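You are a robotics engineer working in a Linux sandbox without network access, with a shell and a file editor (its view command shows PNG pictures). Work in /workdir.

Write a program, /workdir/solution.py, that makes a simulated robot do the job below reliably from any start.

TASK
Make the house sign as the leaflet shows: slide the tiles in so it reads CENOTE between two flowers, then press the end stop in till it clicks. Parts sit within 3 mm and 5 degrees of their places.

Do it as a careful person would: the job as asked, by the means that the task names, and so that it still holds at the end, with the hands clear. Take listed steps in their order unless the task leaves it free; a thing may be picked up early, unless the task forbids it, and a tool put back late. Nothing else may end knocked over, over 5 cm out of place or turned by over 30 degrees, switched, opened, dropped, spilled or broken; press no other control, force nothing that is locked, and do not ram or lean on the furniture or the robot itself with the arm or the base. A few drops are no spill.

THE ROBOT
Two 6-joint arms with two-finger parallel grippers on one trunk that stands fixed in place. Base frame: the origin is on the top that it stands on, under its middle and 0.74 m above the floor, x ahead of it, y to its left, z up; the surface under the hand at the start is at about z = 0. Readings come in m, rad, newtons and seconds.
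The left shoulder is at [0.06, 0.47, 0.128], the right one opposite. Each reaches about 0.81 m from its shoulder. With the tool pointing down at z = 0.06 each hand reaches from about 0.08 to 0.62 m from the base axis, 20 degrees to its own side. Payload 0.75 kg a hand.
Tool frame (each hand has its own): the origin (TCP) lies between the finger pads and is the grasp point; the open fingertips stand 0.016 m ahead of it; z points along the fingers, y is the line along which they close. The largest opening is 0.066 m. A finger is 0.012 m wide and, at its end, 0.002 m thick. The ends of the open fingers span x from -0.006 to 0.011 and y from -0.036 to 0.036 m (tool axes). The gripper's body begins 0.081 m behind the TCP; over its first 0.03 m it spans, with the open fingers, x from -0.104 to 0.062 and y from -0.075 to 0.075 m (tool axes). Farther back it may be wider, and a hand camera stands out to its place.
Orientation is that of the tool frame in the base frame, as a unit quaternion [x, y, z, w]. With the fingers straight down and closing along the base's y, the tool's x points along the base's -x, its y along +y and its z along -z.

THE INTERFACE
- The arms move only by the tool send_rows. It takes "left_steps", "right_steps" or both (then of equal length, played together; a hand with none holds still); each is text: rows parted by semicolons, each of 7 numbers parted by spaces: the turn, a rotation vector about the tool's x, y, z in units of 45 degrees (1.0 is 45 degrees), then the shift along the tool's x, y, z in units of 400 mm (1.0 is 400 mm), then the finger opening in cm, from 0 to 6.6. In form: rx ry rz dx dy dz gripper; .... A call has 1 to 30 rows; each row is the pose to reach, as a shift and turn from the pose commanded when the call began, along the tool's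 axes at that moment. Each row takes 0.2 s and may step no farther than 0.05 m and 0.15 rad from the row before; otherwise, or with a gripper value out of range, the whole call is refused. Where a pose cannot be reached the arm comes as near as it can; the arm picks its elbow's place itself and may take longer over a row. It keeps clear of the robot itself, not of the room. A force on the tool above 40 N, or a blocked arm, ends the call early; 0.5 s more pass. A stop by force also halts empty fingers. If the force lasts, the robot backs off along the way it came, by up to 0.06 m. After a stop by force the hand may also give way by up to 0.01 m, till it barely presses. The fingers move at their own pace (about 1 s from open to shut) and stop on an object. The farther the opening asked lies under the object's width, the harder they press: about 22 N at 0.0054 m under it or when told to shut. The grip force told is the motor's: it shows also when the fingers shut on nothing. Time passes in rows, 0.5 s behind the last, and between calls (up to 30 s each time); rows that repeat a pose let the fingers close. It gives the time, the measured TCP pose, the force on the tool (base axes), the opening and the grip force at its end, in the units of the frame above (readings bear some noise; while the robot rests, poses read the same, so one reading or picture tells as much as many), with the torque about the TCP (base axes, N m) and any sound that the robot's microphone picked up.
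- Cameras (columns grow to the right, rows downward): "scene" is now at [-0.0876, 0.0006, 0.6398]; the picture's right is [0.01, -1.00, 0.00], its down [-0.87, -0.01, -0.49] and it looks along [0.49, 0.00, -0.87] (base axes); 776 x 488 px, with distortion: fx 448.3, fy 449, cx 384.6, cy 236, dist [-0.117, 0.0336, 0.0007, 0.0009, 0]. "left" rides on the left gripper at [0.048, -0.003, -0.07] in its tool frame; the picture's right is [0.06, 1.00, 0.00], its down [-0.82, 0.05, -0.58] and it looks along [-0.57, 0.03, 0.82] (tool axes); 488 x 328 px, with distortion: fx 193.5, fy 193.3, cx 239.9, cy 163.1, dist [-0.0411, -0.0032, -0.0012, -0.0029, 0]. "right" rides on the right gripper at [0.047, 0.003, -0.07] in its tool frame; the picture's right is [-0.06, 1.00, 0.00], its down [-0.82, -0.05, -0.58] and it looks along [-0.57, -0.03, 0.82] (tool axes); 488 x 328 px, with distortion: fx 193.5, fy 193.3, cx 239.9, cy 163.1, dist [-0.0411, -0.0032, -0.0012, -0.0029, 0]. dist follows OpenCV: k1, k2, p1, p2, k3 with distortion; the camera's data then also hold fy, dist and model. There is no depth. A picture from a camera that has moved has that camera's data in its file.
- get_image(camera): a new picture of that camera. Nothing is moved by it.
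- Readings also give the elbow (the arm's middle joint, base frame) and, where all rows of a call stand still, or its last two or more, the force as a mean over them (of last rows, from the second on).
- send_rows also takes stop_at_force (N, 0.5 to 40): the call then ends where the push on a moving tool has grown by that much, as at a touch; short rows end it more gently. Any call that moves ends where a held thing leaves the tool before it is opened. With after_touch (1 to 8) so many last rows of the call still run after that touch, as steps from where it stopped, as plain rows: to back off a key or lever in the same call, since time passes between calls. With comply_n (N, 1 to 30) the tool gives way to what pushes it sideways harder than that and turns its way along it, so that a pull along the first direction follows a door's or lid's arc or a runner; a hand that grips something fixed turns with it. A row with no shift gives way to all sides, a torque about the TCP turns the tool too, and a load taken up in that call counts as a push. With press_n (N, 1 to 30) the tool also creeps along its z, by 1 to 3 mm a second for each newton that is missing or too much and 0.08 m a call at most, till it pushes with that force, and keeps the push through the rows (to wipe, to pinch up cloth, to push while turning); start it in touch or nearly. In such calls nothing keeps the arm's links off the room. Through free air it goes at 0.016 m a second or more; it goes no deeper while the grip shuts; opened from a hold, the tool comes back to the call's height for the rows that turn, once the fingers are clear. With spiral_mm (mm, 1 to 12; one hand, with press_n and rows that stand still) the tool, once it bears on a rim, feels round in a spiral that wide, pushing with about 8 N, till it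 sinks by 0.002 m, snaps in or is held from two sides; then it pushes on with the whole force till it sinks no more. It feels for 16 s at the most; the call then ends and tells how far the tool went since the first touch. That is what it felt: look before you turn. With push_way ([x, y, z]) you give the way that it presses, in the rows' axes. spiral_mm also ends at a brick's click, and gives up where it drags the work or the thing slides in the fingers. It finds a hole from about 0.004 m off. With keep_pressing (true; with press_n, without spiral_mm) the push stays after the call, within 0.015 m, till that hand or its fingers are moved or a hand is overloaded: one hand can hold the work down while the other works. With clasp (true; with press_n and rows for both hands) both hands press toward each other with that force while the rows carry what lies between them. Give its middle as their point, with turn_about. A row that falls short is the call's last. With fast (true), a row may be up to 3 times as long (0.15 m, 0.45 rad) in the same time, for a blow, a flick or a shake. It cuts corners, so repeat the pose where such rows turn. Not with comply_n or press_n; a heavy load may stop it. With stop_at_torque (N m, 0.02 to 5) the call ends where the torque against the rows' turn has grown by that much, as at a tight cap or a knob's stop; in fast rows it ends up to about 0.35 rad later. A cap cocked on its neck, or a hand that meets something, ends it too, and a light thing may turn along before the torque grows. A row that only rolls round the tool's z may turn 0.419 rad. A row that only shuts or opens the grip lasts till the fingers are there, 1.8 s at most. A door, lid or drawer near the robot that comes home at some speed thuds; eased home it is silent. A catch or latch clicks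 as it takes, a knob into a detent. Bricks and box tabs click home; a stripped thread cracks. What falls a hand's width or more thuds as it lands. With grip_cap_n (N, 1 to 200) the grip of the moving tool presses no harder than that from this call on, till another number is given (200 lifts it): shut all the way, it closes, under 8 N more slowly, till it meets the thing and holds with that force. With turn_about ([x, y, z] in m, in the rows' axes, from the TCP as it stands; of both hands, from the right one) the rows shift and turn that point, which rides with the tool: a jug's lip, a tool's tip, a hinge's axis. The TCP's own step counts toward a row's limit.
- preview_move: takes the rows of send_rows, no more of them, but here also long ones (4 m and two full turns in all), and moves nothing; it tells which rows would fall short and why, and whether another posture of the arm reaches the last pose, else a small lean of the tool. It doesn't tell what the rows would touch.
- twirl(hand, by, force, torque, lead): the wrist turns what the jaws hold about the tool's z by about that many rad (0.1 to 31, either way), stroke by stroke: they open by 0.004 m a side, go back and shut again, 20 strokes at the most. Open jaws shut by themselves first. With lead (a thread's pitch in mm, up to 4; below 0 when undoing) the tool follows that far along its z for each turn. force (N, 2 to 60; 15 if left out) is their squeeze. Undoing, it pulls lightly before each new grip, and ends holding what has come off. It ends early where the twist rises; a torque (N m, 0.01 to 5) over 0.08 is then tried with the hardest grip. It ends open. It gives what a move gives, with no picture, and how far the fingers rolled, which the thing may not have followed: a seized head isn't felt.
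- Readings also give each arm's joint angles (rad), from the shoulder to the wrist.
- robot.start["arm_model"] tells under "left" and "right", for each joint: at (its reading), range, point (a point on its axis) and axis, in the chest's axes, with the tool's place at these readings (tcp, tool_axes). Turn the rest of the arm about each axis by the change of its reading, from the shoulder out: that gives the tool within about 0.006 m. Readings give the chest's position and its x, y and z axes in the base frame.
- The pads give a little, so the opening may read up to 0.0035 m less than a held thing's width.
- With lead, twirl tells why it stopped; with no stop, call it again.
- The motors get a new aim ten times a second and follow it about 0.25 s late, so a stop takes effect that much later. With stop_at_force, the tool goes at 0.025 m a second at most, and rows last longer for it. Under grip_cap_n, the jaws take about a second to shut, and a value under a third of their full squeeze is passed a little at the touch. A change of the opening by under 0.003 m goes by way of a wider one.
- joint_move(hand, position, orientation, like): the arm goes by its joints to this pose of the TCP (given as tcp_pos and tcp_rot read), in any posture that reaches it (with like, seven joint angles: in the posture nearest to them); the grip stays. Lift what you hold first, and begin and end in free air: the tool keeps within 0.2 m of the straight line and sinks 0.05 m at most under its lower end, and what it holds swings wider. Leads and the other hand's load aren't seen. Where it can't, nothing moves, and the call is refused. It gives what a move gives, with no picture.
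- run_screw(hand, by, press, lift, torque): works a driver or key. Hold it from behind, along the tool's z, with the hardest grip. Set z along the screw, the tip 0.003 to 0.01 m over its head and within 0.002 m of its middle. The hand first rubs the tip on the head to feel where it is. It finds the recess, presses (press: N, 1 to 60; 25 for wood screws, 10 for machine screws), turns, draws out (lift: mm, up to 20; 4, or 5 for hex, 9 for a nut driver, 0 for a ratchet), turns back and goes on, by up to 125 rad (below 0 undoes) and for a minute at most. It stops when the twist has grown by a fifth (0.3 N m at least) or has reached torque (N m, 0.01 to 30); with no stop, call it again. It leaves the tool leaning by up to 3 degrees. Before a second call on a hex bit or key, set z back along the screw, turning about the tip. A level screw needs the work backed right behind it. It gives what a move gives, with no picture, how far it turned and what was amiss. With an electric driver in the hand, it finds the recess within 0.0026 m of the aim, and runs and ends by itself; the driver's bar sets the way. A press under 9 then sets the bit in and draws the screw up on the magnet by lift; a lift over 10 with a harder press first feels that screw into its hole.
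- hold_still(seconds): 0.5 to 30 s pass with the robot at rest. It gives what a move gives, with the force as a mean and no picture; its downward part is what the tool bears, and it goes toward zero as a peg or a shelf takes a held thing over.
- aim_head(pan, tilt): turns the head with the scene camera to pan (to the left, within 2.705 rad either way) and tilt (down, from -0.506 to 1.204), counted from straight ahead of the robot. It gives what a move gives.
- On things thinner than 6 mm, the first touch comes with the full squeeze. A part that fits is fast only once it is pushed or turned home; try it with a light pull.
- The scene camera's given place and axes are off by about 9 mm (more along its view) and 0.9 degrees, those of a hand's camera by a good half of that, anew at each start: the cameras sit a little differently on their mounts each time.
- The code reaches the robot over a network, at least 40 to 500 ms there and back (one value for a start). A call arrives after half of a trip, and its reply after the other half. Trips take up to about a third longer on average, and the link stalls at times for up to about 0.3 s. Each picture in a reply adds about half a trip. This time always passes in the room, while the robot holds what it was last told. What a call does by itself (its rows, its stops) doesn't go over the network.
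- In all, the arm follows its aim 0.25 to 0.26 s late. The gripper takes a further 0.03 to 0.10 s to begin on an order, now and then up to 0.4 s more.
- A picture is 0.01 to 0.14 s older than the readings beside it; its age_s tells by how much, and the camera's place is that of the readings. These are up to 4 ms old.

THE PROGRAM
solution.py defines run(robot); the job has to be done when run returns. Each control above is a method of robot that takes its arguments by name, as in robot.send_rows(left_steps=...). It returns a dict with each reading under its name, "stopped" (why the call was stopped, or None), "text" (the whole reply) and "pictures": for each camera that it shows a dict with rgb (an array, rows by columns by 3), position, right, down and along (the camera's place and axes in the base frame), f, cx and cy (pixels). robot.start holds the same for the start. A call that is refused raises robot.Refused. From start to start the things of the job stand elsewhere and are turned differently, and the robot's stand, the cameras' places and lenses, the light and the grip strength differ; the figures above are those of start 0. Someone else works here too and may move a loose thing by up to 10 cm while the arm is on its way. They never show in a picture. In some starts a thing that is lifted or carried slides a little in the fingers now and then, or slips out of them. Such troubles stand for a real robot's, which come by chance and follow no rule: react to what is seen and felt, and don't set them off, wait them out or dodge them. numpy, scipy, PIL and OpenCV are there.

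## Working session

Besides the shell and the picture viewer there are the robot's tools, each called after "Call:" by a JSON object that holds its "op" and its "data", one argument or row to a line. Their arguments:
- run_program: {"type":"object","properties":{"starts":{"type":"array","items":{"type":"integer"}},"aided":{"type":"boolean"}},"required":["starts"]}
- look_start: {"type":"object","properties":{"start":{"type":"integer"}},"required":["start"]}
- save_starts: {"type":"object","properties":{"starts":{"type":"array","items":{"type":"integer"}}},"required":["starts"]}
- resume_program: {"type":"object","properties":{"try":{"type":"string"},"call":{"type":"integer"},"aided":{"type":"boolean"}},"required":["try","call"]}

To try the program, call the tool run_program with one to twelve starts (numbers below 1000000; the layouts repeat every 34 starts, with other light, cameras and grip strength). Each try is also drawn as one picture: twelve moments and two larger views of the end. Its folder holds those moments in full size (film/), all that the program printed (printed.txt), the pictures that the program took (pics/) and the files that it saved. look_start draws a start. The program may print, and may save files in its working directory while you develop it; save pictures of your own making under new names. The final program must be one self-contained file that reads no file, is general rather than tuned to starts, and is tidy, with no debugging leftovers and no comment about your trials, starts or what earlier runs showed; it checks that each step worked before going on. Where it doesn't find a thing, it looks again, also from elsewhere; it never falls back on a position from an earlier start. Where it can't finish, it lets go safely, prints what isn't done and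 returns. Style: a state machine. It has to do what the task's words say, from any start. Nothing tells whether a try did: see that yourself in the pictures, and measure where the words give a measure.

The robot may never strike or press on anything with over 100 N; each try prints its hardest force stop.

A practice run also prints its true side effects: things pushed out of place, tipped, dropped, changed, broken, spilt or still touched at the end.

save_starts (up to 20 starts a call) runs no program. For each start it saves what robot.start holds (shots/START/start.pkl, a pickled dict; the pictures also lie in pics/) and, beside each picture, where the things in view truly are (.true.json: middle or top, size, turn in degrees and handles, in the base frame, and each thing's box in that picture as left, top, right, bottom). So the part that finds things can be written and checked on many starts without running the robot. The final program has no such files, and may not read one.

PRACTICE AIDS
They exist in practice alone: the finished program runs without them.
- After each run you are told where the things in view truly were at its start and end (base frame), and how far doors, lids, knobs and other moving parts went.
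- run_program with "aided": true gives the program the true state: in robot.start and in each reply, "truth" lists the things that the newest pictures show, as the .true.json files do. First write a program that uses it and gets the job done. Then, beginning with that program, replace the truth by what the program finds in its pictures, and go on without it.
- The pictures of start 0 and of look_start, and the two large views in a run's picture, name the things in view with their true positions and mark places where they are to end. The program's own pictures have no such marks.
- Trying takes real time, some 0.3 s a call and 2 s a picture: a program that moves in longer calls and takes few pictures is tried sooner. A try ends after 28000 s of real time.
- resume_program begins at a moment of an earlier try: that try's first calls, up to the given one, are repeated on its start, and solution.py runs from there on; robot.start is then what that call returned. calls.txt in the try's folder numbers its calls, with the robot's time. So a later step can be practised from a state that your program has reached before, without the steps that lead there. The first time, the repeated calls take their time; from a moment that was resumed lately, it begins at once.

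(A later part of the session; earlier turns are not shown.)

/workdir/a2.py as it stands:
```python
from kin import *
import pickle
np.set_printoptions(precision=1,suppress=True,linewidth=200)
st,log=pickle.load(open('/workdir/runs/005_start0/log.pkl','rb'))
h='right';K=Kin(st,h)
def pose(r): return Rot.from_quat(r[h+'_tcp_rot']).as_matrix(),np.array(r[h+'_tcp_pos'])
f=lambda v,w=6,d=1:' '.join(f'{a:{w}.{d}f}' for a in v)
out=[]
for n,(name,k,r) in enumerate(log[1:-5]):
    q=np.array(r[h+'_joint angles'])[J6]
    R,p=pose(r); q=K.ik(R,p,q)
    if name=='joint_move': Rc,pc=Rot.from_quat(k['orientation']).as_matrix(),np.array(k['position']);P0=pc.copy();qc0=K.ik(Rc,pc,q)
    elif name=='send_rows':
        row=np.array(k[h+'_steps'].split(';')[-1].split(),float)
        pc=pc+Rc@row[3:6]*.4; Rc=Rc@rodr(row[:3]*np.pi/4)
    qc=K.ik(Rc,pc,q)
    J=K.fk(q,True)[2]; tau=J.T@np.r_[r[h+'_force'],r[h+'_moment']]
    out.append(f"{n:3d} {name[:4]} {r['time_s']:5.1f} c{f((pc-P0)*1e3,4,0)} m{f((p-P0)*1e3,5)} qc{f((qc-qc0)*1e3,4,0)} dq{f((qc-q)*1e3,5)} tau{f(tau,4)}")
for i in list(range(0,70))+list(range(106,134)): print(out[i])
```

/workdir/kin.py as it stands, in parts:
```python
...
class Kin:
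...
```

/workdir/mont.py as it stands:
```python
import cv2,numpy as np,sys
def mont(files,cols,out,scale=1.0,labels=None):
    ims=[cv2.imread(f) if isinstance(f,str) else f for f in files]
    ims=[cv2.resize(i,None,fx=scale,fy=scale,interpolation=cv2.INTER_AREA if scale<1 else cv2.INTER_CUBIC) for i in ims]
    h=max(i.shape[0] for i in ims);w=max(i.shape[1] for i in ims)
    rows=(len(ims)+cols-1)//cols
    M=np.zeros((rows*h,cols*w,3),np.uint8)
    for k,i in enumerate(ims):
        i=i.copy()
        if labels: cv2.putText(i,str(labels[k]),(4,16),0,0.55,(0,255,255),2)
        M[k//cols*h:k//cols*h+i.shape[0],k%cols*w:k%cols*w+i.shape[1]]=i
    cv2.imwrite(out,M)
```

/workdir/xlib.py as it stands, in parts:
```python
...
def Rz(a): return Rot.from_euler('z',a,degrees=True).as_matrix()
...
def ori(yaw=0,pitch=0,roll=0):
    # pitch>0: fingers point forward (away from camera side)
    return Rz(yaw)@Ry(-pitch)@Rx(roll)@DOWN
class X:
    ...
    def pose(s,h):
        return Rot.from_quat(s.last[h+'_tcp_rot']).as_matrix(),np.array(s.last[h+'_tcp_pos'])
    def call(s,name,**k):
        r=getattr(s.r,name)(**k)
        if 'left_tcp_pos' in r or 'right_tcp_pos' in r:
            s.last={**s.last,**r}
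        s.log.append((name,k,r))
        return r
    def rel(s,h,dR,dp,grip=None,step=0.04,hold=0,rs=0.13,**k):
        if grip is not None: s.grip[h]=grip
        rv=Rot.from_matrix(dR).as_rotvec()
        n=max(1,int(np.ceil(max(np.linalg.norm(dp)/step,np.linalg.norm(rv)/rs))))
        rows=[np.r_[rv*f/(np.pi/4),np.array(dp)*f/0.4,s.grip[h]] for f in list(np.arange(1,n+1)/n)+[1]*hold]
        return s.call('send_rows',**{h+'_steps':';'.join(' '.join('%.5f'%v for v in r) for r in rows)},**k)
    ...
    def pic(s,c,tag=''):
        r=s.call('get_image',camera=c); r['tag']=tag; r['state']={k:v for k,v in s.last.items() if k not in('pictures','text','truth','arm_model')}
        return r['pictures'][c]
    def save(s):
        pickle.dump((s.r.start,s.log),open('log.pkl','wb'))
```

```bash
cd /workdir; sed -i 's/log\[1:-5\]/log[1:-6]/' a2.py; python3 a2.py
```

```text
  0 join   4.1 c   0    0    0 m -1.1   0.8 -12.8 qc   0    0    0    0    0    0 dq -4.8 -36.7   1.6   2.1  -0.5  -7.6 tau 0.6  0.2 -4.3  0.4 -2.7  0.0
  1 hold   5.5 c   0    0    0 m -1.4   0.3 -13.1 qc   0    0    0   -0   -0    0 dq -4.5 -35.3  -1.3   2.1   1.0  -7.3 tau 0.2  0.0 -4.1  0.2 -2.4  0.1
  2 hold   6.8 c   0    0    0 m -1.6   0.0 -12.9 qc   0    0    0   -0   -0    0 dq -4.4 -34.0  -2.3   2.1   0.8  -7.2 tau 0.2  0.5 -3.6  0.2 -2.4  0.1
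  3 hold   8.6 c   0    0    0 m -1.6  -0.2 -12.8 qc   0    0    0   -0   -0    0 dq -4.0 -33.4  -2.7   2.1   0.6  -8.8 tau 0.4  0.1 -3.5  0.3 -2.2  0.0
  4 hold  11.4 c   0    0    0 m -1.7  -0.4 -12.5 qc   0    0   -0   -0   -0    0 dq -3.9 -32.4  -3.0   2.1  -0.2  -8.6 tau 0.2  0.7 -2.7  0.2 -2.0  0.1
  5 hold  16.2 c   0    0    0 m -1.6  -0.8 -12.0 qc   0    0   -0   -0    0    0 dq -3.0 -29.3  -5.2   2.3   1.8  -7.9 tau-0.2  0.7 -2.0 -0.0 -1.6  0.0
  6 hold  25.0 c   0    0    0 m -1.5  -1.0 -11.3 qc   0    0   -0   -0    0    0 dq -2.6 -26.4  -6.4   2.5   2.9  -7.5 tau 0.1  1.0 -1.2  0.2 -1.2  0.1
  7 send  26.1 c   0    0    4 m -2.6  -2.1 -11.0 qc   0   -4   -8   -0   13    0 dq -3.4 -30.2 -14.9   3.5   8.0  -6.6 tau 0.0  2.4  1.4  0.0 -0.6  0.0
  8 send  27.1 c   0    0    8 m -2.7  -2.4  -9.1 qc  -0   -9  -17   -0   26    0 dq -2.9 -34.8 -16.5   3.2   8.5  -6.0 tau-0.0  2.6  1.6  0.1 -0.7  0.0
  9 send  28.1 c   0    0   12 m -2.5  -2.0  -4.7 qc   0  -13  -26   -0   39    0 dq -2.4 -34.0 -15.8   1.8   8.7  -5.0 tau-0.2  3.1  1.8 -0.1 -0.8 -0.0
 10 send  29.1 c   0    0   16 m -2.8  -2.3  -0.9 qc  -0  -17  -35   -0   52    0 dq -3.2 -33.3 -17.5   3.1   8.1  -6.2 tau 0.0  2.5  0.9  0.1 -1.0  0.0
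 11 send  30.1 c   0    0   20 m -1.9  -1.5   2.8 qc  -0  -21  -44   -0   65    0 dq -2.8 -36.7 -14.1   3.1   8.1  -5.8 tau 0.2  2.8  1.1  0.2 -1.1  0.0
 12 send  31.1 c   0    0   24 m -2.2  -1.9   6.9 qc  -0  -24  -53   -0   78    0 dq -2.7 -34.4 -16.6   3.1   8.3  -5.7 tau-0.1  2.6  1.3  0.1 -0.8  0.1
 13 send  32.2 c   0    0   28 m -2.2  -1.8  11.0 qc  -0  -28  -63   -0   91    0 dq -2.9 -33.9 -16.9   3.1   8.0  -5.8 tau-0.0  2.8  1.6  0.0 -0.8  0.0
 14 send  33.2 c   0    0   32 m -2.5  -1.7  14.8 qc  -0  -31  -73   -0  104    0 dq -3.7 -33.0 -18.6   3.1   8.9  -6.5 tau 0.1  2.7  1.2  0.1 -0.9  0.0
 15 send  34.2 c   0    0   28 m -2.1  -1.3  15.1 qc   0  -28  -63   -0   91    0 dq -3.8 -27.6 -10.4   3.4   0.9  -6.8 tau-0.2  0.5 -2.2 -0.1 -1.4  0.0
 16 send  35.2 c   0    0   24 m -0.6   0.3  15.0 qc   0  -24  -53   -0   78    0 dq -3.2 -24.8  -0.1   2.6  -2.1  -6.0 tau 0.5 -0.3 -3.6  0.3 -1.9  0.0
 17 send  36.2 c   0    0   20 m -0.6   0.1  11.7 qc   0  -21  -44   -0   65    0 dq -2.9 -22.2  -1.0   2.8  -1.0  -5.8 tau 0.2 -0.4 -3.2  0.1 -1.6 -0.0
 18 send  37.3 c   0    0   16 m -0.5   0.2   9.7 qc   0  -17  -35   -0   52    0 dq -3.1 -17.3  -0.1   3.2  -1.1  -6.1 tau-0.2 -1.0 -3.2 -0.1 -1.3  0.0
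 19 send  38.3 c   0    0   12 m -0.4   0.0   7.5 qc   0  -13  -26   -0   39    0 dq -2.7 -11.9  -0.7   3.6  -0.3  -5.9 tau-0.2 -1.1 -2.6 -0.1 -0.8  0.0
 20 send  39.3 c   0    0    8 m -0.3  -0.2   5.1 qc   0   -9  -17   -0   26    0 dq -1.4  -9.1   1.4   2.2  -3.7  -4.2 tau 0.3 -1.4 -2.3  0.2 -0.5  0.0
 21 send  40.3 c   0    0    4 m -0.6  -0.2   2.5 qc   0   -4   -8   -0   13    0 dq -3.0  -4.5   0.4   4.0  -3.2  -6.3 tau-0.0 -1.3 -1.7  0.0 -0.2  0.0
 22 send  41.3 c   0    0    0 m -0.2   0.3   0.1 qc   0    0   -0   -0    0    0 dq -2.5  -0.3   0.7   3.0  -0.6  -5.6 tau-0.1 -1.8 -1.7 -0.0  0.2  0.0
 23 send  42.3 c   0    0   -4 m  0.0   0.1  -3.8 qc   0    5    8    0  -13   -0 dq -1.7  -0.1   0.8   3.0  -0.9  -4.8 tau 0.2 -1.4 -1.2  0.1  0.3  0.0
 24 send  43.4 c   0    0   -8 m -0.7  -0.7  -7.5 qc   0    9   16    0  -26   -0 dq -2.5   2.6  -1.6   4.5  -2.7  -6.1 tau-0.3 -2.1 -1.7 -0.2  0.3  0.0
 25 send  44.4 c   0    0   -4 m -1.4  -1.3  -7.7 qc   0    5    8    0  -13   -0 dq -1.9  -2.2 -10.5   2.7   6.8  -4.8 tau 0.1  0.5  2.9  0.1  1.3  0.0
 26 send  45.4 c   0    0    0 m -2.3  -1.9  -6.5 qc   0    0   -0   -0    0    0 dq -3.2  -6.5 -14.9   3.7   8.4  -6.5 tau 0.1  1.5  3.9  0.1  1.5  0.0
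 27 hold  49.3 c   0    0    0 m -1.6  -1.6  -5.8 qc   0    0   -0   -0    0    0 dq -2.3  -7.8 -10.7   3.7   5.5  -5.6 tau 0.4  0.6  2.2  0.2  1.0  0.0
 28 send  50.3 c   4    0    0 m  1.2  -1.4  -3.7 qc  -8    8  -11   -0    2   -8 dq -4.5   1.2 -14.7   2.7   7.7  -7.5 tau 0.4  0.6  4.2  0.3  2.2  0.0
 29 send  51.3 c   8    0    0 m  5.0  -1.5  -3.6 qc -16   17  -21   -0    5  -16 dq -4.7   2.0 -15.4   2.7   7.6  -7.6 tau 0.5  1.0  4.2  0.3  2.1  0.0
 30 send  52.3 c  12    0    0 m  9.9  -1.5  -3.6 qc -24   25  -32   -0    7  -24 dq -2.8   0.2 -13.0   2.8   7.1  -5.8 tau 0.2  0.4  4.1  0.2  2.2  0.0
 31 send  53.4 c  16    0    0 m 13.0  -1.2  -3.5 qc -32   33  -43   -0   10  -32 dq -5.1   1.6 -14.5   2.8   7.2  -8.1 tau 0.3  0.8  4.1  0.3  2.1  0.1
 32 send  54.4 c  20    0    0 m 17.7  -1.4  -3.5 qc -40   42  -55   -0   13  -40 dq -2.5  -0.2 -12.1   1.3   5.2  -5.0 tau 0.4  0.6  4.0  0.3  2.1  0.1
 33 send  55.4 c  24    0    0 m 21.5  -1.5  -3.7 qc -48   50  -66   -0   16  -47 dq -2.7   0.2 -13.4   1.4   6.1  -5.1 tau-0.0  0.9  4.4  0.0  2.2  0.0
 34 send  56.4 c  28    0    0 m 25.0  -1.6  -3.3 qc -55   59  -78   -0   19  -55 dq -4.1   2.9 -15.6   2.9   7.0  -7.1 tau 0.1  0.6  4.3  0.1  2.3  0.1
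 35 send  57.4 c  32    0    0 m 29.4  -1.5  -4.3 qc -62   68  -89   -0   22  -62 dq -2.8  -0.1 -15.1   1.5   8.1  -5.3 tau 0.5  0.9  4.5  0.3  2.3  0.1
 36 send  58.4 c  28    0    0 m 29.4  -1.3  -4.3 qc -55   59  -78   -0   19  -55 dq  4.3  -9.3  -2.7   1.5   4.9   1.8 tau-0.2 -1.4 -2.4 -0.2 -1.0 -0.0
 37 send  59.4 c  24    0    0 m 24.9  -1.6  -7.8 qc -48   50  -66   -0   16  -47 dq  3.3 -19.3  -1.8   2.8   1.3   0.3 tau-0.4 -0.7 -3.2 -0.2 -1.6  0.0
 38 send  60.5 c  20    0    0 m 20.7  -1.3 -10.1 qc -40   42  -55   -0   13  -40 dq  2.5 -27.5   0.7   2.5  -1.5  -0.4 tau-0.4 -0.7 -3.9 -0.3 -2.0 -0.1
 39 send  61.5 c  16    0    0 m 15.9  -1.2 -13.4 qc -32   33  -43   -0   10  -32 dq  0.3 -36.2   0.1   3.4  -2.2  -2.9 tau 0.1 -0.1 -4.4  0.0 -2.7 -0.0
 40 send  62.5 c  12    0    0 m 12.3  -1.3 -13.2 qc -24   25  -32   -0    7  -24 dq  1.4 -34.9  -1.1   3.2   0.6  -1.8 tau-0.2  0.2 -4.2 -0.2 -2.8 -0.0
 41 send  63.5 c   8    0    0 m  8.6  -1.3 -13.2 qc -16   17  -21   -0    5  -16 dq  1.4 -36.5   0.7   4.4  -1.1  -2.2 tau-0.4  0.2 -4.3 -0.2 -2.7 -0.0
 42 send  64.5 c   4    0    0 m  4.5  -1.1 -12.8 qc  -8    8  -11   -0    2   -8 dq  1.7 -35.5   0.4   2.6  -0.4  -1.3 tau-0.0  0.3 -4.1 -0.0 -2.7 -0.0
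 43 send  65.5 c   0    0    0 m -0.3  -1.0 -12.6 qc   0    0   -0   -0    0    0 dq -0.7 -34.9  -0.1   3.7  -2.1  -4.0 tau-0.2 -0.1 -4.5 -0.1 -2.7 -0.1
 44 send  66.6 c  -4    0    0 m -3.5  -0.8 -13.2 qc   8   -8   10    0   -2    8 dq -0.1 -37.0   0.2   5.0   1.0  -3.9 tau-0.4  0.0 -4.4 -0.2 -2.6  0.0
 45 send  67.6 c  -8    0    0 m -7.1  -0.7 -12.4 qc  17  -16   21    0   -4   17 dq  0.7 -37.1   2.9   4.7  -1.6  -3.0 tau-0.1  0.2 -4.3 -0.1 -2.7 -0.0
 46 send  68.6 c  -4    0    0 m -6.7  -1.6 -12.9 qc   8   -8   10    0   -2    8 dq -4.5 -27.4 -11.2   3.4   4.4  -7.8 tau-0.1  1.3 -0.1 -0.0 -0.7  0.0
 47 send  69.6 c   0    0    0 m -3.8  -2.1 -11.4 qc   0    0   -0   -0    0    0 dq -5.3 -19.4 -15.9   2.5   5.4  -8.2 tau 0.5  1.7  2.5  0.3  0.8  0.0
 48 hold  73.4 c   0    0    0 m -2.9  -1.7 -10.3 qc   0    0   -0   -0    0    0 dq -3.6 -18.1 -13.6   1.3   6.1  -6.0 tau 0.1  1.5  1.5  0.1  0.2  0.0
 49 send  74.5 c   0   -4    0 m -1.0  -3.7 -10.5 qc  -7   -9   12   -0   -3   -7 dq -3.4 -26.8  -3.2   1.5   4.4  -6.0 tau 0.4 -0.3 -3.6  0.2 -2.1  0.0
 50 send  75.5 c   0   -8    0 m -1.3  -7.2 -12.2 qc -15  -18   23   -0   -5  -15 dq -6.4 -34.9   0.6   4.2   0.0 -10.0 tau 0.6  0.1 -4.3  0.3 -2.8  0.0
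 51 send  76.5 c   0  -12    0 m -1.0 -11.6 -12.4 qc -23  -27   35   -0   -7  -23 dq -5.2 -34.9  -0.4   4.5   1.1  -8.9 tau 0.4  0.5 -4.1  0.2 -2.8  0.0
 52 send  77.5 c   0  -16    0 m -1.5 -16.1 -12.2 qc -30  -36   46   -0  -10  -30 dq -5.5 -32.6  -3.0   4.8   1.5  -9.3 tau 0.2 -0.0 -4.5  0.1 -2.7 -0.0
 53 send  78.5 c   0  -20    0 m -1.1 -19.6 -11.9 qc -38  -45   57   -0  -12  -38 dq -5.8 -34.2  -0.2   5.1   0.3  -9.7 tau 0.2  0.2 -4.3  0.1 -2.7  0.1
 54 send  79.5 c   0  -24    0 m -0.9 -24.5 -11.6 qc -46  -54   68   -0  -14  -46 dq -3.0 -33.2  -0.8   3.9  -1.4  -6.5 tau 0.3 -0.1 -4.4  0.2 -2.6  0.0
 55 send  80.5 c   0  -28    0 m -1.3 -28.2 -11.2 qc -55  -63   79   -0  -16  -55 dq -3.8 -31.7  -1.5   2.7  -0.7  -6.8 tau 0.1  0.1 -4.3  0.1 -2.6  0.0
 56 send  81.6 c   0  -32    0 m -0.6 -31.9 -11.4 qc -63  -72   89   -0  -18  -63 dq -3.1 -34.2   0.5   3.0  -0.3  -6.3 tau 0.4  0.3 -4.1  0.2 -2.6  0.0
 57 send  82.6 c   0  -28    0 m -1.5 -31.8 -11.4 qc -55  -63   79   -0  -16  -55 dq  3.1 -23.7 -12.2   3.0   2.0   0.0 tau-0.5  2.0  1.2 -0.3 -0.3 -0.1
 58 send  83.6 c   0  -24    0 m -1.6 -28.3  -9.3 qc -46  -54   68   -0  -14  -46 dq  3.9 -14.3 -15.9   2.8   4.8   0.9 tau-0.4  1.7  2.8 -0.3  0.8 -0.1
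 59 send  84.6 c   0  -20    0 m -1.3 -24.0  -6.5 qc -38  -45   57   -0  -12  -38 dq  3.0  -5.9 -16.1   4.2   6.3  -0.5 tau-0.7  1.1  3.1 -0.3  1.1  0.0
 60 send  85.6 c   0  -16    0 m -0.9 -18.8  -3.9 qc -30  -36   46   -0  -10  -30 dq  2.1  -0.0 -13.9   2.9   8.2  -0.9 tau 0.0  0.7  4.2 -0.0  2.1 -0.0
 61 send  86.7 c   0  -12    0 m -1.4 -15.3  -3.5 qc -23  -27   35   -0   -7  -23 dq  1.2   1.8 -14.8   4.3   5.8  -2.3 tau-0.2  0.8  4.2 -0.1  2.1  0.0
 62 send  87.7 c   0   -8    0 m -1.1 -11.4  -3.5 qc -15  -18   23   -0   -5  -15 dq  2.0   1.4 -14.3   4.2   5.6  -1.5 tau-0.3  1.1  4.6 -0.2  2.2 -0.0
 63 send  88.7 c   0   -4    0 m -1.7  -6.8  -3.3 qc  -7   -9   12   -0   -3   -7 dq  0.3   2.5 -15.0   2.7   6.7  -2.7 tau-0.1  0.8  4.2 -0.1  2.0 -0.0
 64 send  89.7 c   0    0    0 m -1.5  -2.9  -3.9 qc   0    0   -0   -0    0    0 dq  0.9   1.6 -16.0   2.7   8.6  -2.1 tau-0.1  1.0  4.5 -0.1  2.3 -0.0
 65 send  90.7 c   0    4    0 m -1.8   0.7  -3.7 qc   7    9  -12    0    3    7 dq  0.9   3.5 -17.6   2.6   8.3  -2.0 tau-0.2  1.0  4.4 -0.1  2.1 -0.0
 66 send  91.8 c   0    8    0 m -0.9   4.8  -3.8 qc  14   19  -24    0    5   14 dq  2.5   1.3 -15.3   2.6   8.1  -0.3 tau 0.0  0.9  4.1 -0.0  2.0 -0.0
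 67 send  92.8 c   0    4    0 m -0.5   4.5  -3.7 qc   7    9  -12    0    3    7 dq -3.3  -8.0  -2.8   2.6   5.0  -6.2 tau 0.6 -1.6 -2.2  0.4 -0.6  0.1
 68 send  93.8 c   0    0    0 m -0.7   0.4  -6.4 qc   0    0   -0   -0    0    0 dq -4.0 -16.6  -1.4   3.5   2.2  -7.2 tau 0.2 -0.9 -3.0  0.1 -1.5  0.0
 69 hold  97.6 c   0    0    0 m -0.9  -0.3  -6.7 qc   0    0   -0   -0    0    0 dq -3.0 -16.7  -2.4   3.3   0.5  -6.2 tau 0.3 -0.3 -2.3  0.1 -1.3  0.0
106 join 137.1 c   0    0    0 m -0.6  -2.3  -7.0 qc   0    0    0    0    0    0 dq  2.3  -0.5 -22.4  -1.2  11.7   2.3 tau-0.1  2.8  6.1  0.0  4.4 -0.0
107 hold 138.4 c   0    0    0 m -0.4  -1.8  -6.9 qc   0    0   -0   -0    0   -0 dq  2.0  -3.2 -17.2  -1.2   9.2   2.0 tau-0.2  1.5  5.2 -0.0  4.3 -0.0
108 hold 139.8 c   0    0    0 m -0.1  -1.9  -6.8 qc   0    0   -0    0    0    0 dq  3.0  -2.2 -18.8  -2.4  11.2   3.0 tau-0.3  2.2  5.1 -0.1  3.8 -0.0
109 hold 141.6 c   0    0    0 m -0.1  -1.7  -6.8 qc   0    0   -0    0    0    0 dq  2.7  -3.0 -17.3  -2.4  10.6   4.8 tau-0.1  1.9  4.5  0.0  3.4 -0.0
110 hold 144.4 c   0    0    0 m -0.1  -1.5  -6.9 qc   0    0   -0   -0    0    0 dq  2.0  -5.4 -13.2  -1.1   7.4   4.0 tau-0.1  1.2  3.6  0.0  2.8 -0.1
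111 hold 149.2 c   0    0    0 m -0.2  -1.3  -7.2 qc   0    0   -0   -0    0    0 dq  1.7  -5.9 -13.3  -1.2   8.0   3.7 tau-0.4  0.7  2.5 -0.1  2.1 -0.0
112 hold 158.0 c   0    0    0 m -0.3  -0.8  -8.3 qc   0    0   -0   -0    0   -0 dq  0.5  -9.3 -10.9   0.1   7.4   2.5 tau 0.4  0.4  1.5  0.2  1.3 -0.0
113 send 159.2 c   0    0    4 m -0.7  -1.1  -5.9 qc   0    0  -14   -0   14    0 dq  0.3  -9.3 -16.3  -0.2  10.0   2.4 tau-0.2  2.9  5.5 -0.0  3.9 -0.0
114 send 160.2 c   0    0    8 m -1.3  -1.8  -3.3 qc   0    1  -28   -0   27    0 dq -0.1  -8.4 -22.6   0.8  11.0   2.0 tau 0.4  2.8  5.1  0.2  3.5 -0.0
115 send 161.2 c   0    0   12 m -1.1  -1.5   0.6 qc   0    2  -44   -0   42    0 dq  0.3  -8.0 -23.7  -0.5  13.3   2.3 tau-0.0  2.3  5.0 -0.0  3.7 -0.0
116 send 162.2 c   0    0   16 m -1.4  -2.1   4.1 qc   0    3  -59   -0   56    0 dq  0.1  -5.2 -30.4   0.8  15.7   2.2 tau 0.4  3.3  5.3  0.2  3.5  0.0
117 send 163.2 c   0    0   20 m -1.1  -1.7  10.1 qc   0    5  -76   -0   71    0 dq  0.5  -2.7 -28.2  -0.2  15.3   2.5 tau-0.4  3.5  5.8 -0.1  3.9 -0.1
118 send 164.2 c   0    0   24 m -1.0  -1.2  15.5 qc   0    7  -93   -0   86    0 dq -0.1  -1.8 -25.2   0.1  14.2   1.9 tau 0.1  3.2  5.7  0.0  4.1 -0.0
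119 send 165.3 c   0    0   28 m -1.1  -1.4  19.9 qc   0   10 -111    0  101    0 dq  0.5   1.9 -30.6  -1.2  17.4   2.4 tau-0.4  2.2  5.5 -0.1  4.5 -0.0
120 send 166.3 c   0    0   32 m -1.2  -1.4  25.4 qc   0   13 -130    0  117    0 dq  0.3   2.2 -26.2  -1.2  12.7   2.2 tau 0.1  3.2  6.4  0.1  4.9 -0.0
121 send 167.3 c   0    0   28 m -0.4  -0.7  23.8 qc   0   10 -111    0  101    0 dq  0.6  -2.8  -9.0  -0.9   3.4   2.5 tau-0.2 -2.5 -1.9 -0.1 -0.4 -0.0
122 send 168.3 c   0    0   24 m -0.2  -0.2  21.1 qc   0    7  -93   -0   86    0 dq -0.3  -5.4   0.0   0.7  -1.8   1.8 tau-0.1 -3.1 -2.4 -0.0 -0.6 -0.0
123 send 169.3 c   0    0   20 m -0.2  -0.5  15.2 qc   0    5  -76   -0   71    0 dq  0.2  -6.6  -4.1   0.4   0.7   2.2 tau 0.2 -2.3 -2.1  0.1 -0.7 -0.0
124 send 170.4 c   0    0   16 m -0.2  -0.1   9.7 qc   0    3  -59   -0   56    0 dq -0.2 -11.5  -0.3   0.1  -1.0   1.8 tau-0.3 -2.5 -2.6 -0.1 -1.1 -0.0
125 send 171.4 c   0    0   12 m -0.4  -0.6   4.8 qc   0    2  -44   -0   42    0 dq  0.2 -11.8  -2.7  -0.2  -1.1   2.2 tau-0.1 -2.3 -2.6 -0.0 -1.2 -0.0
126 send 172.4 c   0    0    8 m -0.5  -0.6  -0.6 qc   0    1  -28   -0   27    0 dq -0.4 -13.4  -4.6   1.1   0.8   1.6 tau-0.6 -2.8 -3.4 -0.2 -1.7 -0.1
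127 send 173.4 c   0    0    4 m -0.5  -0.6  -3.9 qc   0    0  -14   -0   14    0 dq -0.4 -13.8  -1.6   1.1  -1.8   1.6 tau-0.0 -3.0 -3.3 -0.0 -1.5 -0.0
128 send 174.4 c   0    0    0 m -0.2  -0.2  -7.3 qc   0    0   -0   -0    0   -0 dq -0.6 -13.8   0.4   1.3  -1.0   1.5 tau 0.3 -2.6 -2.9  0.1 -1.3 -0.1
129 send 175.4 c   0    0   -4 m -1.1  -1.2 -14.8 qc   0   -0   13    0  -13   -0 dq -0.4 -16.2  -6.8   0.5   0.3   1.6 tau 0.8 -2.3 -3.4  0.3 -2.0 -0.0
130 send 176.5 c   0    0   -8 m -0.7  -1.3 -18.6 qc   0    0   26    0  -27   -0 dq  0.2 -14.7  -9.0   0.8   3.7   2.2 tau-0.0 -2.7 -3.6  0.0 -2.0 -0.0
131 send 177.5 c   0    0   -4 m -1.0  -1.6 -18.6 qc   0   -0   13    0  -13   -0 dq  0.2 -15.6 -20.6   0.5  13.4   2.2 tau-0.4  1.5  2.4 -0.2  1.4 -0.0
132 send 178.5 c   0    0    0 m -1.1  -1.4 -13.6 qc   0   -0    0   -0   -0    0 dq -0.1 -15.2 -18.0   0.5  10.4   1.9 tau-0.5  3.0  4.9 -0.2  3.1  0.0
133 hold 182.3 c   0    0    0 m -0.9  -1.2 -12.9 qc   0   -0    0   -0   -0   -0 dq -0.6 -15.3 -15.5   2.0   9.3   1.3 tau 0.1  2.0  3.5  0.1  2.3 -0.0
```

```bash
cd /workdir; cat > e3.py <<'E'
def run(robot):
    x=X(robot)
    rng=np.random.default_rng(int(abs(robot.start['right_tcp_pos'][1])*1e4))
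    T=robot.start['truth']; T=T['things'] if isinstance(T,dict) else T
    tiles=[t for t in T if 'tile' in t['name']]; fr=[t for t in T if 'frame' in t['name']][0]; stop=[t for t in T if 'stop' in t['name']][0]
    K={h:Kin(robot.start,h) for h in ('left','right')}
    cmd={}
    def jm(h,R,p):
        x.call('joint_move',hand=h,position=list(map(float,p)),orientation=Rot.from_matrix(R).as_quat().tolist()); cmd[h]=(R,np.array(p,float))
    def go(h,R,p,grip=None):
        R0,p0=cmd[h]
        x.rel(h,R0.T@R,R0.T@(np.array(p)-p0),step=0.045,rs=0.145,grip=grip); cmd[h]=(R,np.array(p,float))
        x.log[-1][2]['cmd']=(h,R,np.array(p,float))
        if 'reach' in x.log[-1][2]['text'] or x.log[-1][2]['stopped']:
            print('short',h,p,x.log[-1][2]['stopped']); Rm,pm=x.pose(h); jm(h,Rm,pm+[0,0,0.02])
    try:
        jm('left',ori(0),[0.25,0.47,0.25]); jm('right',ori(0),[0.25,-0.47,0.25])
        x.call('aim_head',pan=0,tilt=1.05); x.pic('scene')
        for h,sg in (('right',-1),('left',1)):
            S=np.array([0.06,0.47*sg])
            ts=sorted([t for t in tiles if np.linalg.norm(np.array(t['centre'][:2])-S)<0.56],key=lambda t:-sg*t['centre'][1])
            for t in ts:
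                c=np.array(t['centre']); az=np.degrees(np.arctan2(c[1]-S[1],c[0]-S[0]))
                for yaw,pitch in ((0,-20),(rng.uniform(-30,30),0),(az+rng.choice([-1,1])*rng.uniform(60,80),0)):
                    p=np.r_[c[:2]+Rz(yaw)[:2,0]*(0.03 if pitch else 0.01)+rng.uniform(-.01,.01,2),rng.uniform(0.07,0.1)]
                    go(h,ori(yaw,pitch),p); x.pic(h,'tile')
            a=np.radians(fr['yaw']); u=np.array([np.cos(a),np.sin(a)]); m=np.array(fr['centre'][:2])+u*0.17
            if m[1]*sg>0:
                for dy,du,pitch,z in ((90,0,0,.07),(90,0,-20,.07),(90,-.04,0,.1),(60,0,0,.07),(120,0,0,.07),(180,-0.03,0,.07),(180,-0.06,-20,.07),(180,-0.08,0,.12)):
                    yaw=(fr['yaw']+dy+180)%360-180
                    if fr['yaw']>0: yaw=(fr['yaw']-dy+180)%360-180
                    go(h,ori(yaw,pitch),np.r_[m+u*du+Rz(yaw)[:2,0]*0.02,z]); x.pic(h,'frame')
                go(h,ori(0),np.r_[m,0.1])
            if h=='right':
                for yaw in (0,45,90,-45,-90):
                    go(h,ori(yaw),np.r_[np.array(stop['centre'][:2])+Rz(yaw)[:2,0]*0.0,0.075]); x.pic(h,'stop')
            go(h,ori(0),[0.25,0.47*sg,0.12]); go(h,ori(0,30),[0.3,0.47*sg,0.25])
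            for g in (6.6,4.8,3,1.4,0,6.6):
                go(h,ori(0,30),[0.3,0.47*sg,0.25],grip=g); x.pic(h,'finger')
    finally:
        x.save()
E
cat kin.py xlib.py e3.py > solution.py
```

```text
(no output)
```

Call:
{"op": "run_program", "data": {
  "starts": [0,10,5],
  "aided": true
}}

```text
start 0: the program crashed; ended at 34 s after 24 calls; force stops 0; side effects: none; picture: runs/006_start0/film.png
truly, at the start (base frame, m): iron sign frame middle [0.22, 0.114, 0.01], turned -102.0 degrees; flower tile middle [0.41, -0.122, 0.016], turned -85.0 degrees; letter tile middle [0.405, 0.12, 0.016], turned -90.0 degrees; letter tile middle [0.404, -0.272, 0.016], turned 97.0 degrees; letter tile middle [0.405, 0.283, 0.016], turned -85.0 degrees; letter tile middle [0.405, -0.04, 0.016], turned -90.0 degrees; letter tile middle [0.41, 0.201, 0.016], turned 91.0 degrees; letter tile middle [0.406, 0.033, 0.016], turned -85.0 degrees; flower tile middle [0.428, -0.194, 0.015], turned -90.0 degrees; end stop middle [0.25, -0.33, 0.017], turned -90.0 degrees; leaflet middle [0.612, -0.042, 0.133], turned -96.0 degrees
truly, at the end (base frame, m): iron sign frame middle [0.22, 0.114, 0.01], turned -102.0 degrees; flower tile middle [0.41, -0.122, 0.016], turned -85.0 degrees; letter tile middle [0.405, 0.12, 0.016], turned -90.0 degrees; letter tile middle [0.404, -0.272, 0.016], turned 97.0 degrees; letter tile middle [0.405, 0.283, 0.016], turned -85.0 degrees; letter tile middle [0.405, -0.04, 0.016], turned -90.0 degrees; letter tile middle [0.41, 0.201, 0.016], turned 91.0 degrees; letter tile middle [0.406, 0.033, 0.016], turned -85.0 degrees; flower tile middle [0.428, -0.194, 0.015], turned -90.0 degrees; end stop middle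 [0.25, -0.33, 0.017], turned -90.0 degrees; leaflet middle [0.628, -0.051, 0.133], turned -92.0 degrees
short right [ 0.4345 -0.0455  0.0901] None
Traceback (most recent call last):
  File "solution.py", line 100, in run
    go(h,ori(yaw,pitch),p); x.pic(h,'tile')
    ~~^^^^^^^^^^^^^^^^^^^^
  File "solution.py", line 89, in go
    print('short',h,p,x.log[-1][2]['stopped']); Rm,pm=x.pose(h); jm(h,Rm,pm+[0,0,0.02])
                                                                 ~~^^^^^^^^^^^^^^^^^^^^
  File "solution.py", line 83, in jm
    x.call('joint_move',hand=h,position=list(map(float,p)),orientation=Rot.from_matrix(R).as_quat().tolist()); cmd[h]=(R,np.array(p,float))
    ~~~~~~^^^^^^^^^^^^^^^^^^^^^^^^^^^^^^^^^^^^^^^^^^^^^^^^^^^^^^^^^^^^^^^^^^^^^^^^^^^^^^^^^^^^^^^^^^^^^^^^^^^
  File "solution.py", line 51, in call
    r=getattr(s.r,name)(**k)
Refused: it found no way there; nothing moved

start 10: the program crashed; ended at 33 s after 24 calls; force stops 0; side effects: none; picture: runs/006_start10/film.png
truly, at the start (base frame, m): iron sign frame middle [0.224, -0.091, 0.01], turned 64.0 degrees; flower tile middle [0.458, -0.174, 0.016], turned -96.0 degrees; letter tile middle [0.447, 0.057, 0.016], turned -88.0 degrees; letter tile middle [0.456, -0.337, 0.016], turned 86.0 degrees; letter tile middle [0.449, 0.239, 0.016], turned -88.0 degrees; letter tile middle [0.447, -0.077, 0.016], turned -90.0 degrees; letter tile middle [0.459, 0.167, 0.016], turned 94.0 degrees; letter tile middle [0.455, -0.01, 0.016], turned -90.0 degrees; flower tile middle [0.459, -0.266, 0.016], turned -92.0 degrees; end stop middle [0.355, -0.391, 0.007], turned 158.0 degrees; leaflet middle [0.667, -0.031, 0.133], turned -97.0 degrees
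truly, at the end (base frame, m): iron sign frame middle [0.224, -0.091, 0.01], turned 64.0 degrees; flower tile middle [0.458, -0.174, 0.016], turned -96.0 degrees; letter tile middle [0.447, 0.057, 0.016], turned -88.0 degrees; letter tile middle [0.456, -0.337, 0.016], turned 86.0 degrees; letter tile middle [0.449, 0.239, 0.016], turned -88.0 degrees; letter tile middle [0.447, -0.077, 0.016], turned -90.0 degrees; letter tile middle [0.459, 0.167, 0.016], turned 94.0 degrees; letter tile middle [0.455, -0.01, 0.016], turned -90.0 degrees; flower tile middle [0.459, -0.266, 0.016], turned -92.0 degrees; end stop middle [0.355, -0.391, 0.007], turned 158.0 degrees; leaflet middle [0.672, -0.031, 0.133], turned -96.0 degrees
short right [ 0.4692 -0.0833  0.0946] None
Traceback (most recent call last):
  File "solution.py", line 100, in run
    go(h,ori(yaw,pitch),p); x.pic(h,'tile')
    ~~^^^^^^^^^^^^^^^^^^^^
  File "solution.py", line 89, in go
    print('short',h,p,x.log[-1][2]['stopped']); Rm,pm=x.pose(h); jm(h,Rm,pm+[0,0,0.02])
                                                                 ~~^^^^^^^^^^^^^^^^^^^^
  File "solution.py", line 83, in jm
    x.call('joint_move',hand=h,position=list(map(float,p)),orientation=Rot.from_matrix(R).as_quat().tolist()); cmd[h]=(R,np.array(p,float))
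    ~~~~~~^^^^^^^^^^^^^^^^^^^^^^^^^^^^^^^^^^^^^^^^^^^^^^^^^^^^^^^^^^^^^^^^^^^^^^^^^^^^^^^^^^^^^^^^^^^^^^^^^^^
  File "solution.py", line 51, in call
    r=getattr(s.r,name)(**k)
Refused: it found no way there; nothing moved

start 5: the program ran to its end; ended at 130 s after 107 calls; force stops 0; side effects: none; picture: runs/006_start5/film.png
truly, at the start (base frame, m): iron sign frame middle [0.18, -0.007, 0.01], turned -102.0 degrees; flower tile middle [0.355, -0.117, 0.016], turned -90.0 degrees; letter tile middle [0.356, 0.134, 0.016], turned -89.0 degrees; letter tile middle [0.35, -0.312, 0.016], turned 92.0 degrees; letter tile middle [0.355, 0.28, 0.016], turned -90.0 degrees; letter tile middle [0.355, -0.04, 0.016], turned -90.0 degrees; letter tile middle [0.355, 0.2, 0.016], turned 90.0 degrees; letter tile middle [0.355, 0.04, 0.016], turned -90.0 degrees; flower tile middle [0.36, -0.239, 0.016], turned -90.0 degrees; end stop middle [0.265, -0.326, 0.013], turned 30.0 degrees; leaflet middle [0.532, 0.081, 0.133], turned -85.0 degrees
truly, at the end (base frame, m): iron sign frame middle [0.18, -0.007, 0.01], turned -102.0 degrees; flower tile middle [0.355, -0.117, 0.016], turned -90.0 degrees; letter tile middle [0.356, 0.134, 0.016], turned -89.0 degrees; letter tile middle [0.35, -0.312, 0.016], turned 92.0 degrees; letter tile middle [0.355, 0.28, 0.016], turned -90.0 degrees; letter tile middle [0.355, -0.04, 0.016], turned -90.0 degrees; letter tile middle [0.355, 0.2, 0.016], turned 90.0 degrees; letter tile middle [0.355, 0.04, 0.016], turned -90.0 degrees; flower tile middle [0.36, -0.239, 0.016], turned -90.0 degrees; end stop middle [0.237, -0.258, 0.013], turned 30.0 degrees
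```

```bash
cd /workdir; ls runs; tail -n 5 runs/00[6-9]*/printed.txt
```

```text
002_start1
004_start0
005_start0
006_start0
006_start10
006_start5
==> runs/006_start0/printed.txt <==
    return self._answer()
           ~~~~~~~~~~~~^^
Refused: it found no way there; nothing moved

==> runs/006_start10/printed.txt <==
    return self._answer()
           ~~~~~~~~~~~~^^
Refused: it found no way there; nothing moved

==> runs/006_start5/printed.txt <==
```

```bash
cd /workdir; cat > lg.py <<'E'
import pickle,numpy as np
def pics(run):
    st,log=pickle.load(open(f'/workdir/runs/{run}/log.pkl','rb'))
    out=[]
    for n,(name,k,r) in enumerate(log):
        if name=='get_image':
            p=dict(r['pictures'][k['camera']]); p.update(cam=k['camera'],tag=r.get('tag'),state=r.get('state'),truth=r.get('truth'),n=n); out.append(p)
    return st,log,out
E
python3 -c "
from mont import *; from lg import *
st,log,P=pics('006_start5')
print([(i,p['tag']) for i,p in enumerate(P)])
S=[i for i,p in enumerate(P) if p['tag']=='frame']+[1,4,7,10]+[i for i,p in enumerate(P) if p['tag']=='finger'][:4]
mont([P[i]['rgb'][...,::-1] for i in S],4,'v/a.png',1,S)
print(P[1]['truth'])
"
```

```text
[(0, ''), (1, 'tile'), (2, 'tile'), (3, 'tile'), (4, 'tile'), (5, 'tile'), (6, 'tile'), (7, 'tile'), (8, 'tile'), (9, 'tile'), (10, 'tile'), (11, 'tile'), (12, 'tile'), (13, 'frame'), (14, 'frame'), (15, 'frame'), (16, 'frame'), (17, 'frame'), (18, 'frame'), (19, 'frame'), (20, 'frame'), (21, 'stop'), (22, 'stop'), (23, 'stop'), (24, 'stop'), (25, 'stop'), (26, 'finger'), (27, 'finger'), (28, 'finger'), (29, 'finger'), (30, 'finger'), (31, 'finger'), (32, 'tile'), (33, 'tile'), (34, 'tile'), (35, 'tile'), (36, 'tile'), (37, 'tile'), (38, 'tile'), (39, 'tile'), (40, 'tile'), (41, 'tile'), (42, 'tile'),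 (43, 'tile'), (44, 'finger'), (45, 'finger'), (46, 'finger'), (47, 'finger'), (48, 'finger'), (49, 'finger')]
[{'name': 'iron sign frame', 'centre': [0.18, -0.007, 0.01], 'size': [0.454, 0.133, 0.021], 'yaw': -102.0, 'tilt': 0, 'foot_top_z': [0.0, 0.021]}, {'name': 'flower tile', 'centre': [0.355, -0.117, 0.016], 'size': [0.048, 0.095, 0.008], 'yaw': -90.0, 'tilt': 0, 'foot_top_z': [0.012, 0.02]}, {'name': 'letter tile', 'centre': [0.356, 0.134, 0.016], 'size': [0.048, 0.095, 0.008], 'yaw': -89.0, 'tilt': 0, 'foot_top_z': [0.012, 0.02]}, {'name': 'letter tile', 'centre': [0.35, -0.312, 0.016], 'size': [0.048, 0.095, 0.008], 'yaw': 92.0, 'tilt': 0, 'foot_top_z': [0.012, 0.02]}, {'name': 'letter tile', 'centre': [0.355, 0.28, 0.016], 'size': [0.048, 0.095, 0.008], 'yaw': -90.0, 'tilt': 0, 'foot_top_z': [0.012, 0.02]}, {'name': 'letter tile', 'centre': [0.355, -0.04, 0.016], 'size': [0.048, 0.095, 0.008], 'yaw': -90.0, 'tilt': 0, 'foot_top_z': [0.012, 0.02]}, {'name': 'letter tile', 'centre': [0.355, 0.2, 0.016], 'size': [0.048, 0.095, 0.008], 'yaw': 90.0, 'tilt': 0, 'foot_top_z': [0.012, 0.02]}, {'name': 'letter tile', 'centre': [0.355, 0.04, 0.016], 'size': [0.048, 0.095, 0.008], 'yaw': -90.0, 'tilt': 0, 'foot_top_z': [0.012, 0.02]}, {'name': 'flower tile', 'centre': [0.36, -0.239, 0.016], 'size': [0.048, 0.095, 0.008], 'yaw': -90.0, 'tilt': 0, 'foot_top_z': [0.012, 0.02]}, {'name': 'end stop', 'centre': [0.265, -0.326, 0.013], 'size': [0.014, 0.048, 0.026], 'yaw': 30.0, 'tilt': 0, 'foot_top_z': [0.0, 0.026]}, {'name': 'leaflet', 'centre': [0.532, 0.081, 0.133], 'size': [0.42, 0.193, 0.265], 'yaw': -85.0, 'tilt': 0, 'foot_top_z': [0.0, 0.265]}]
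```

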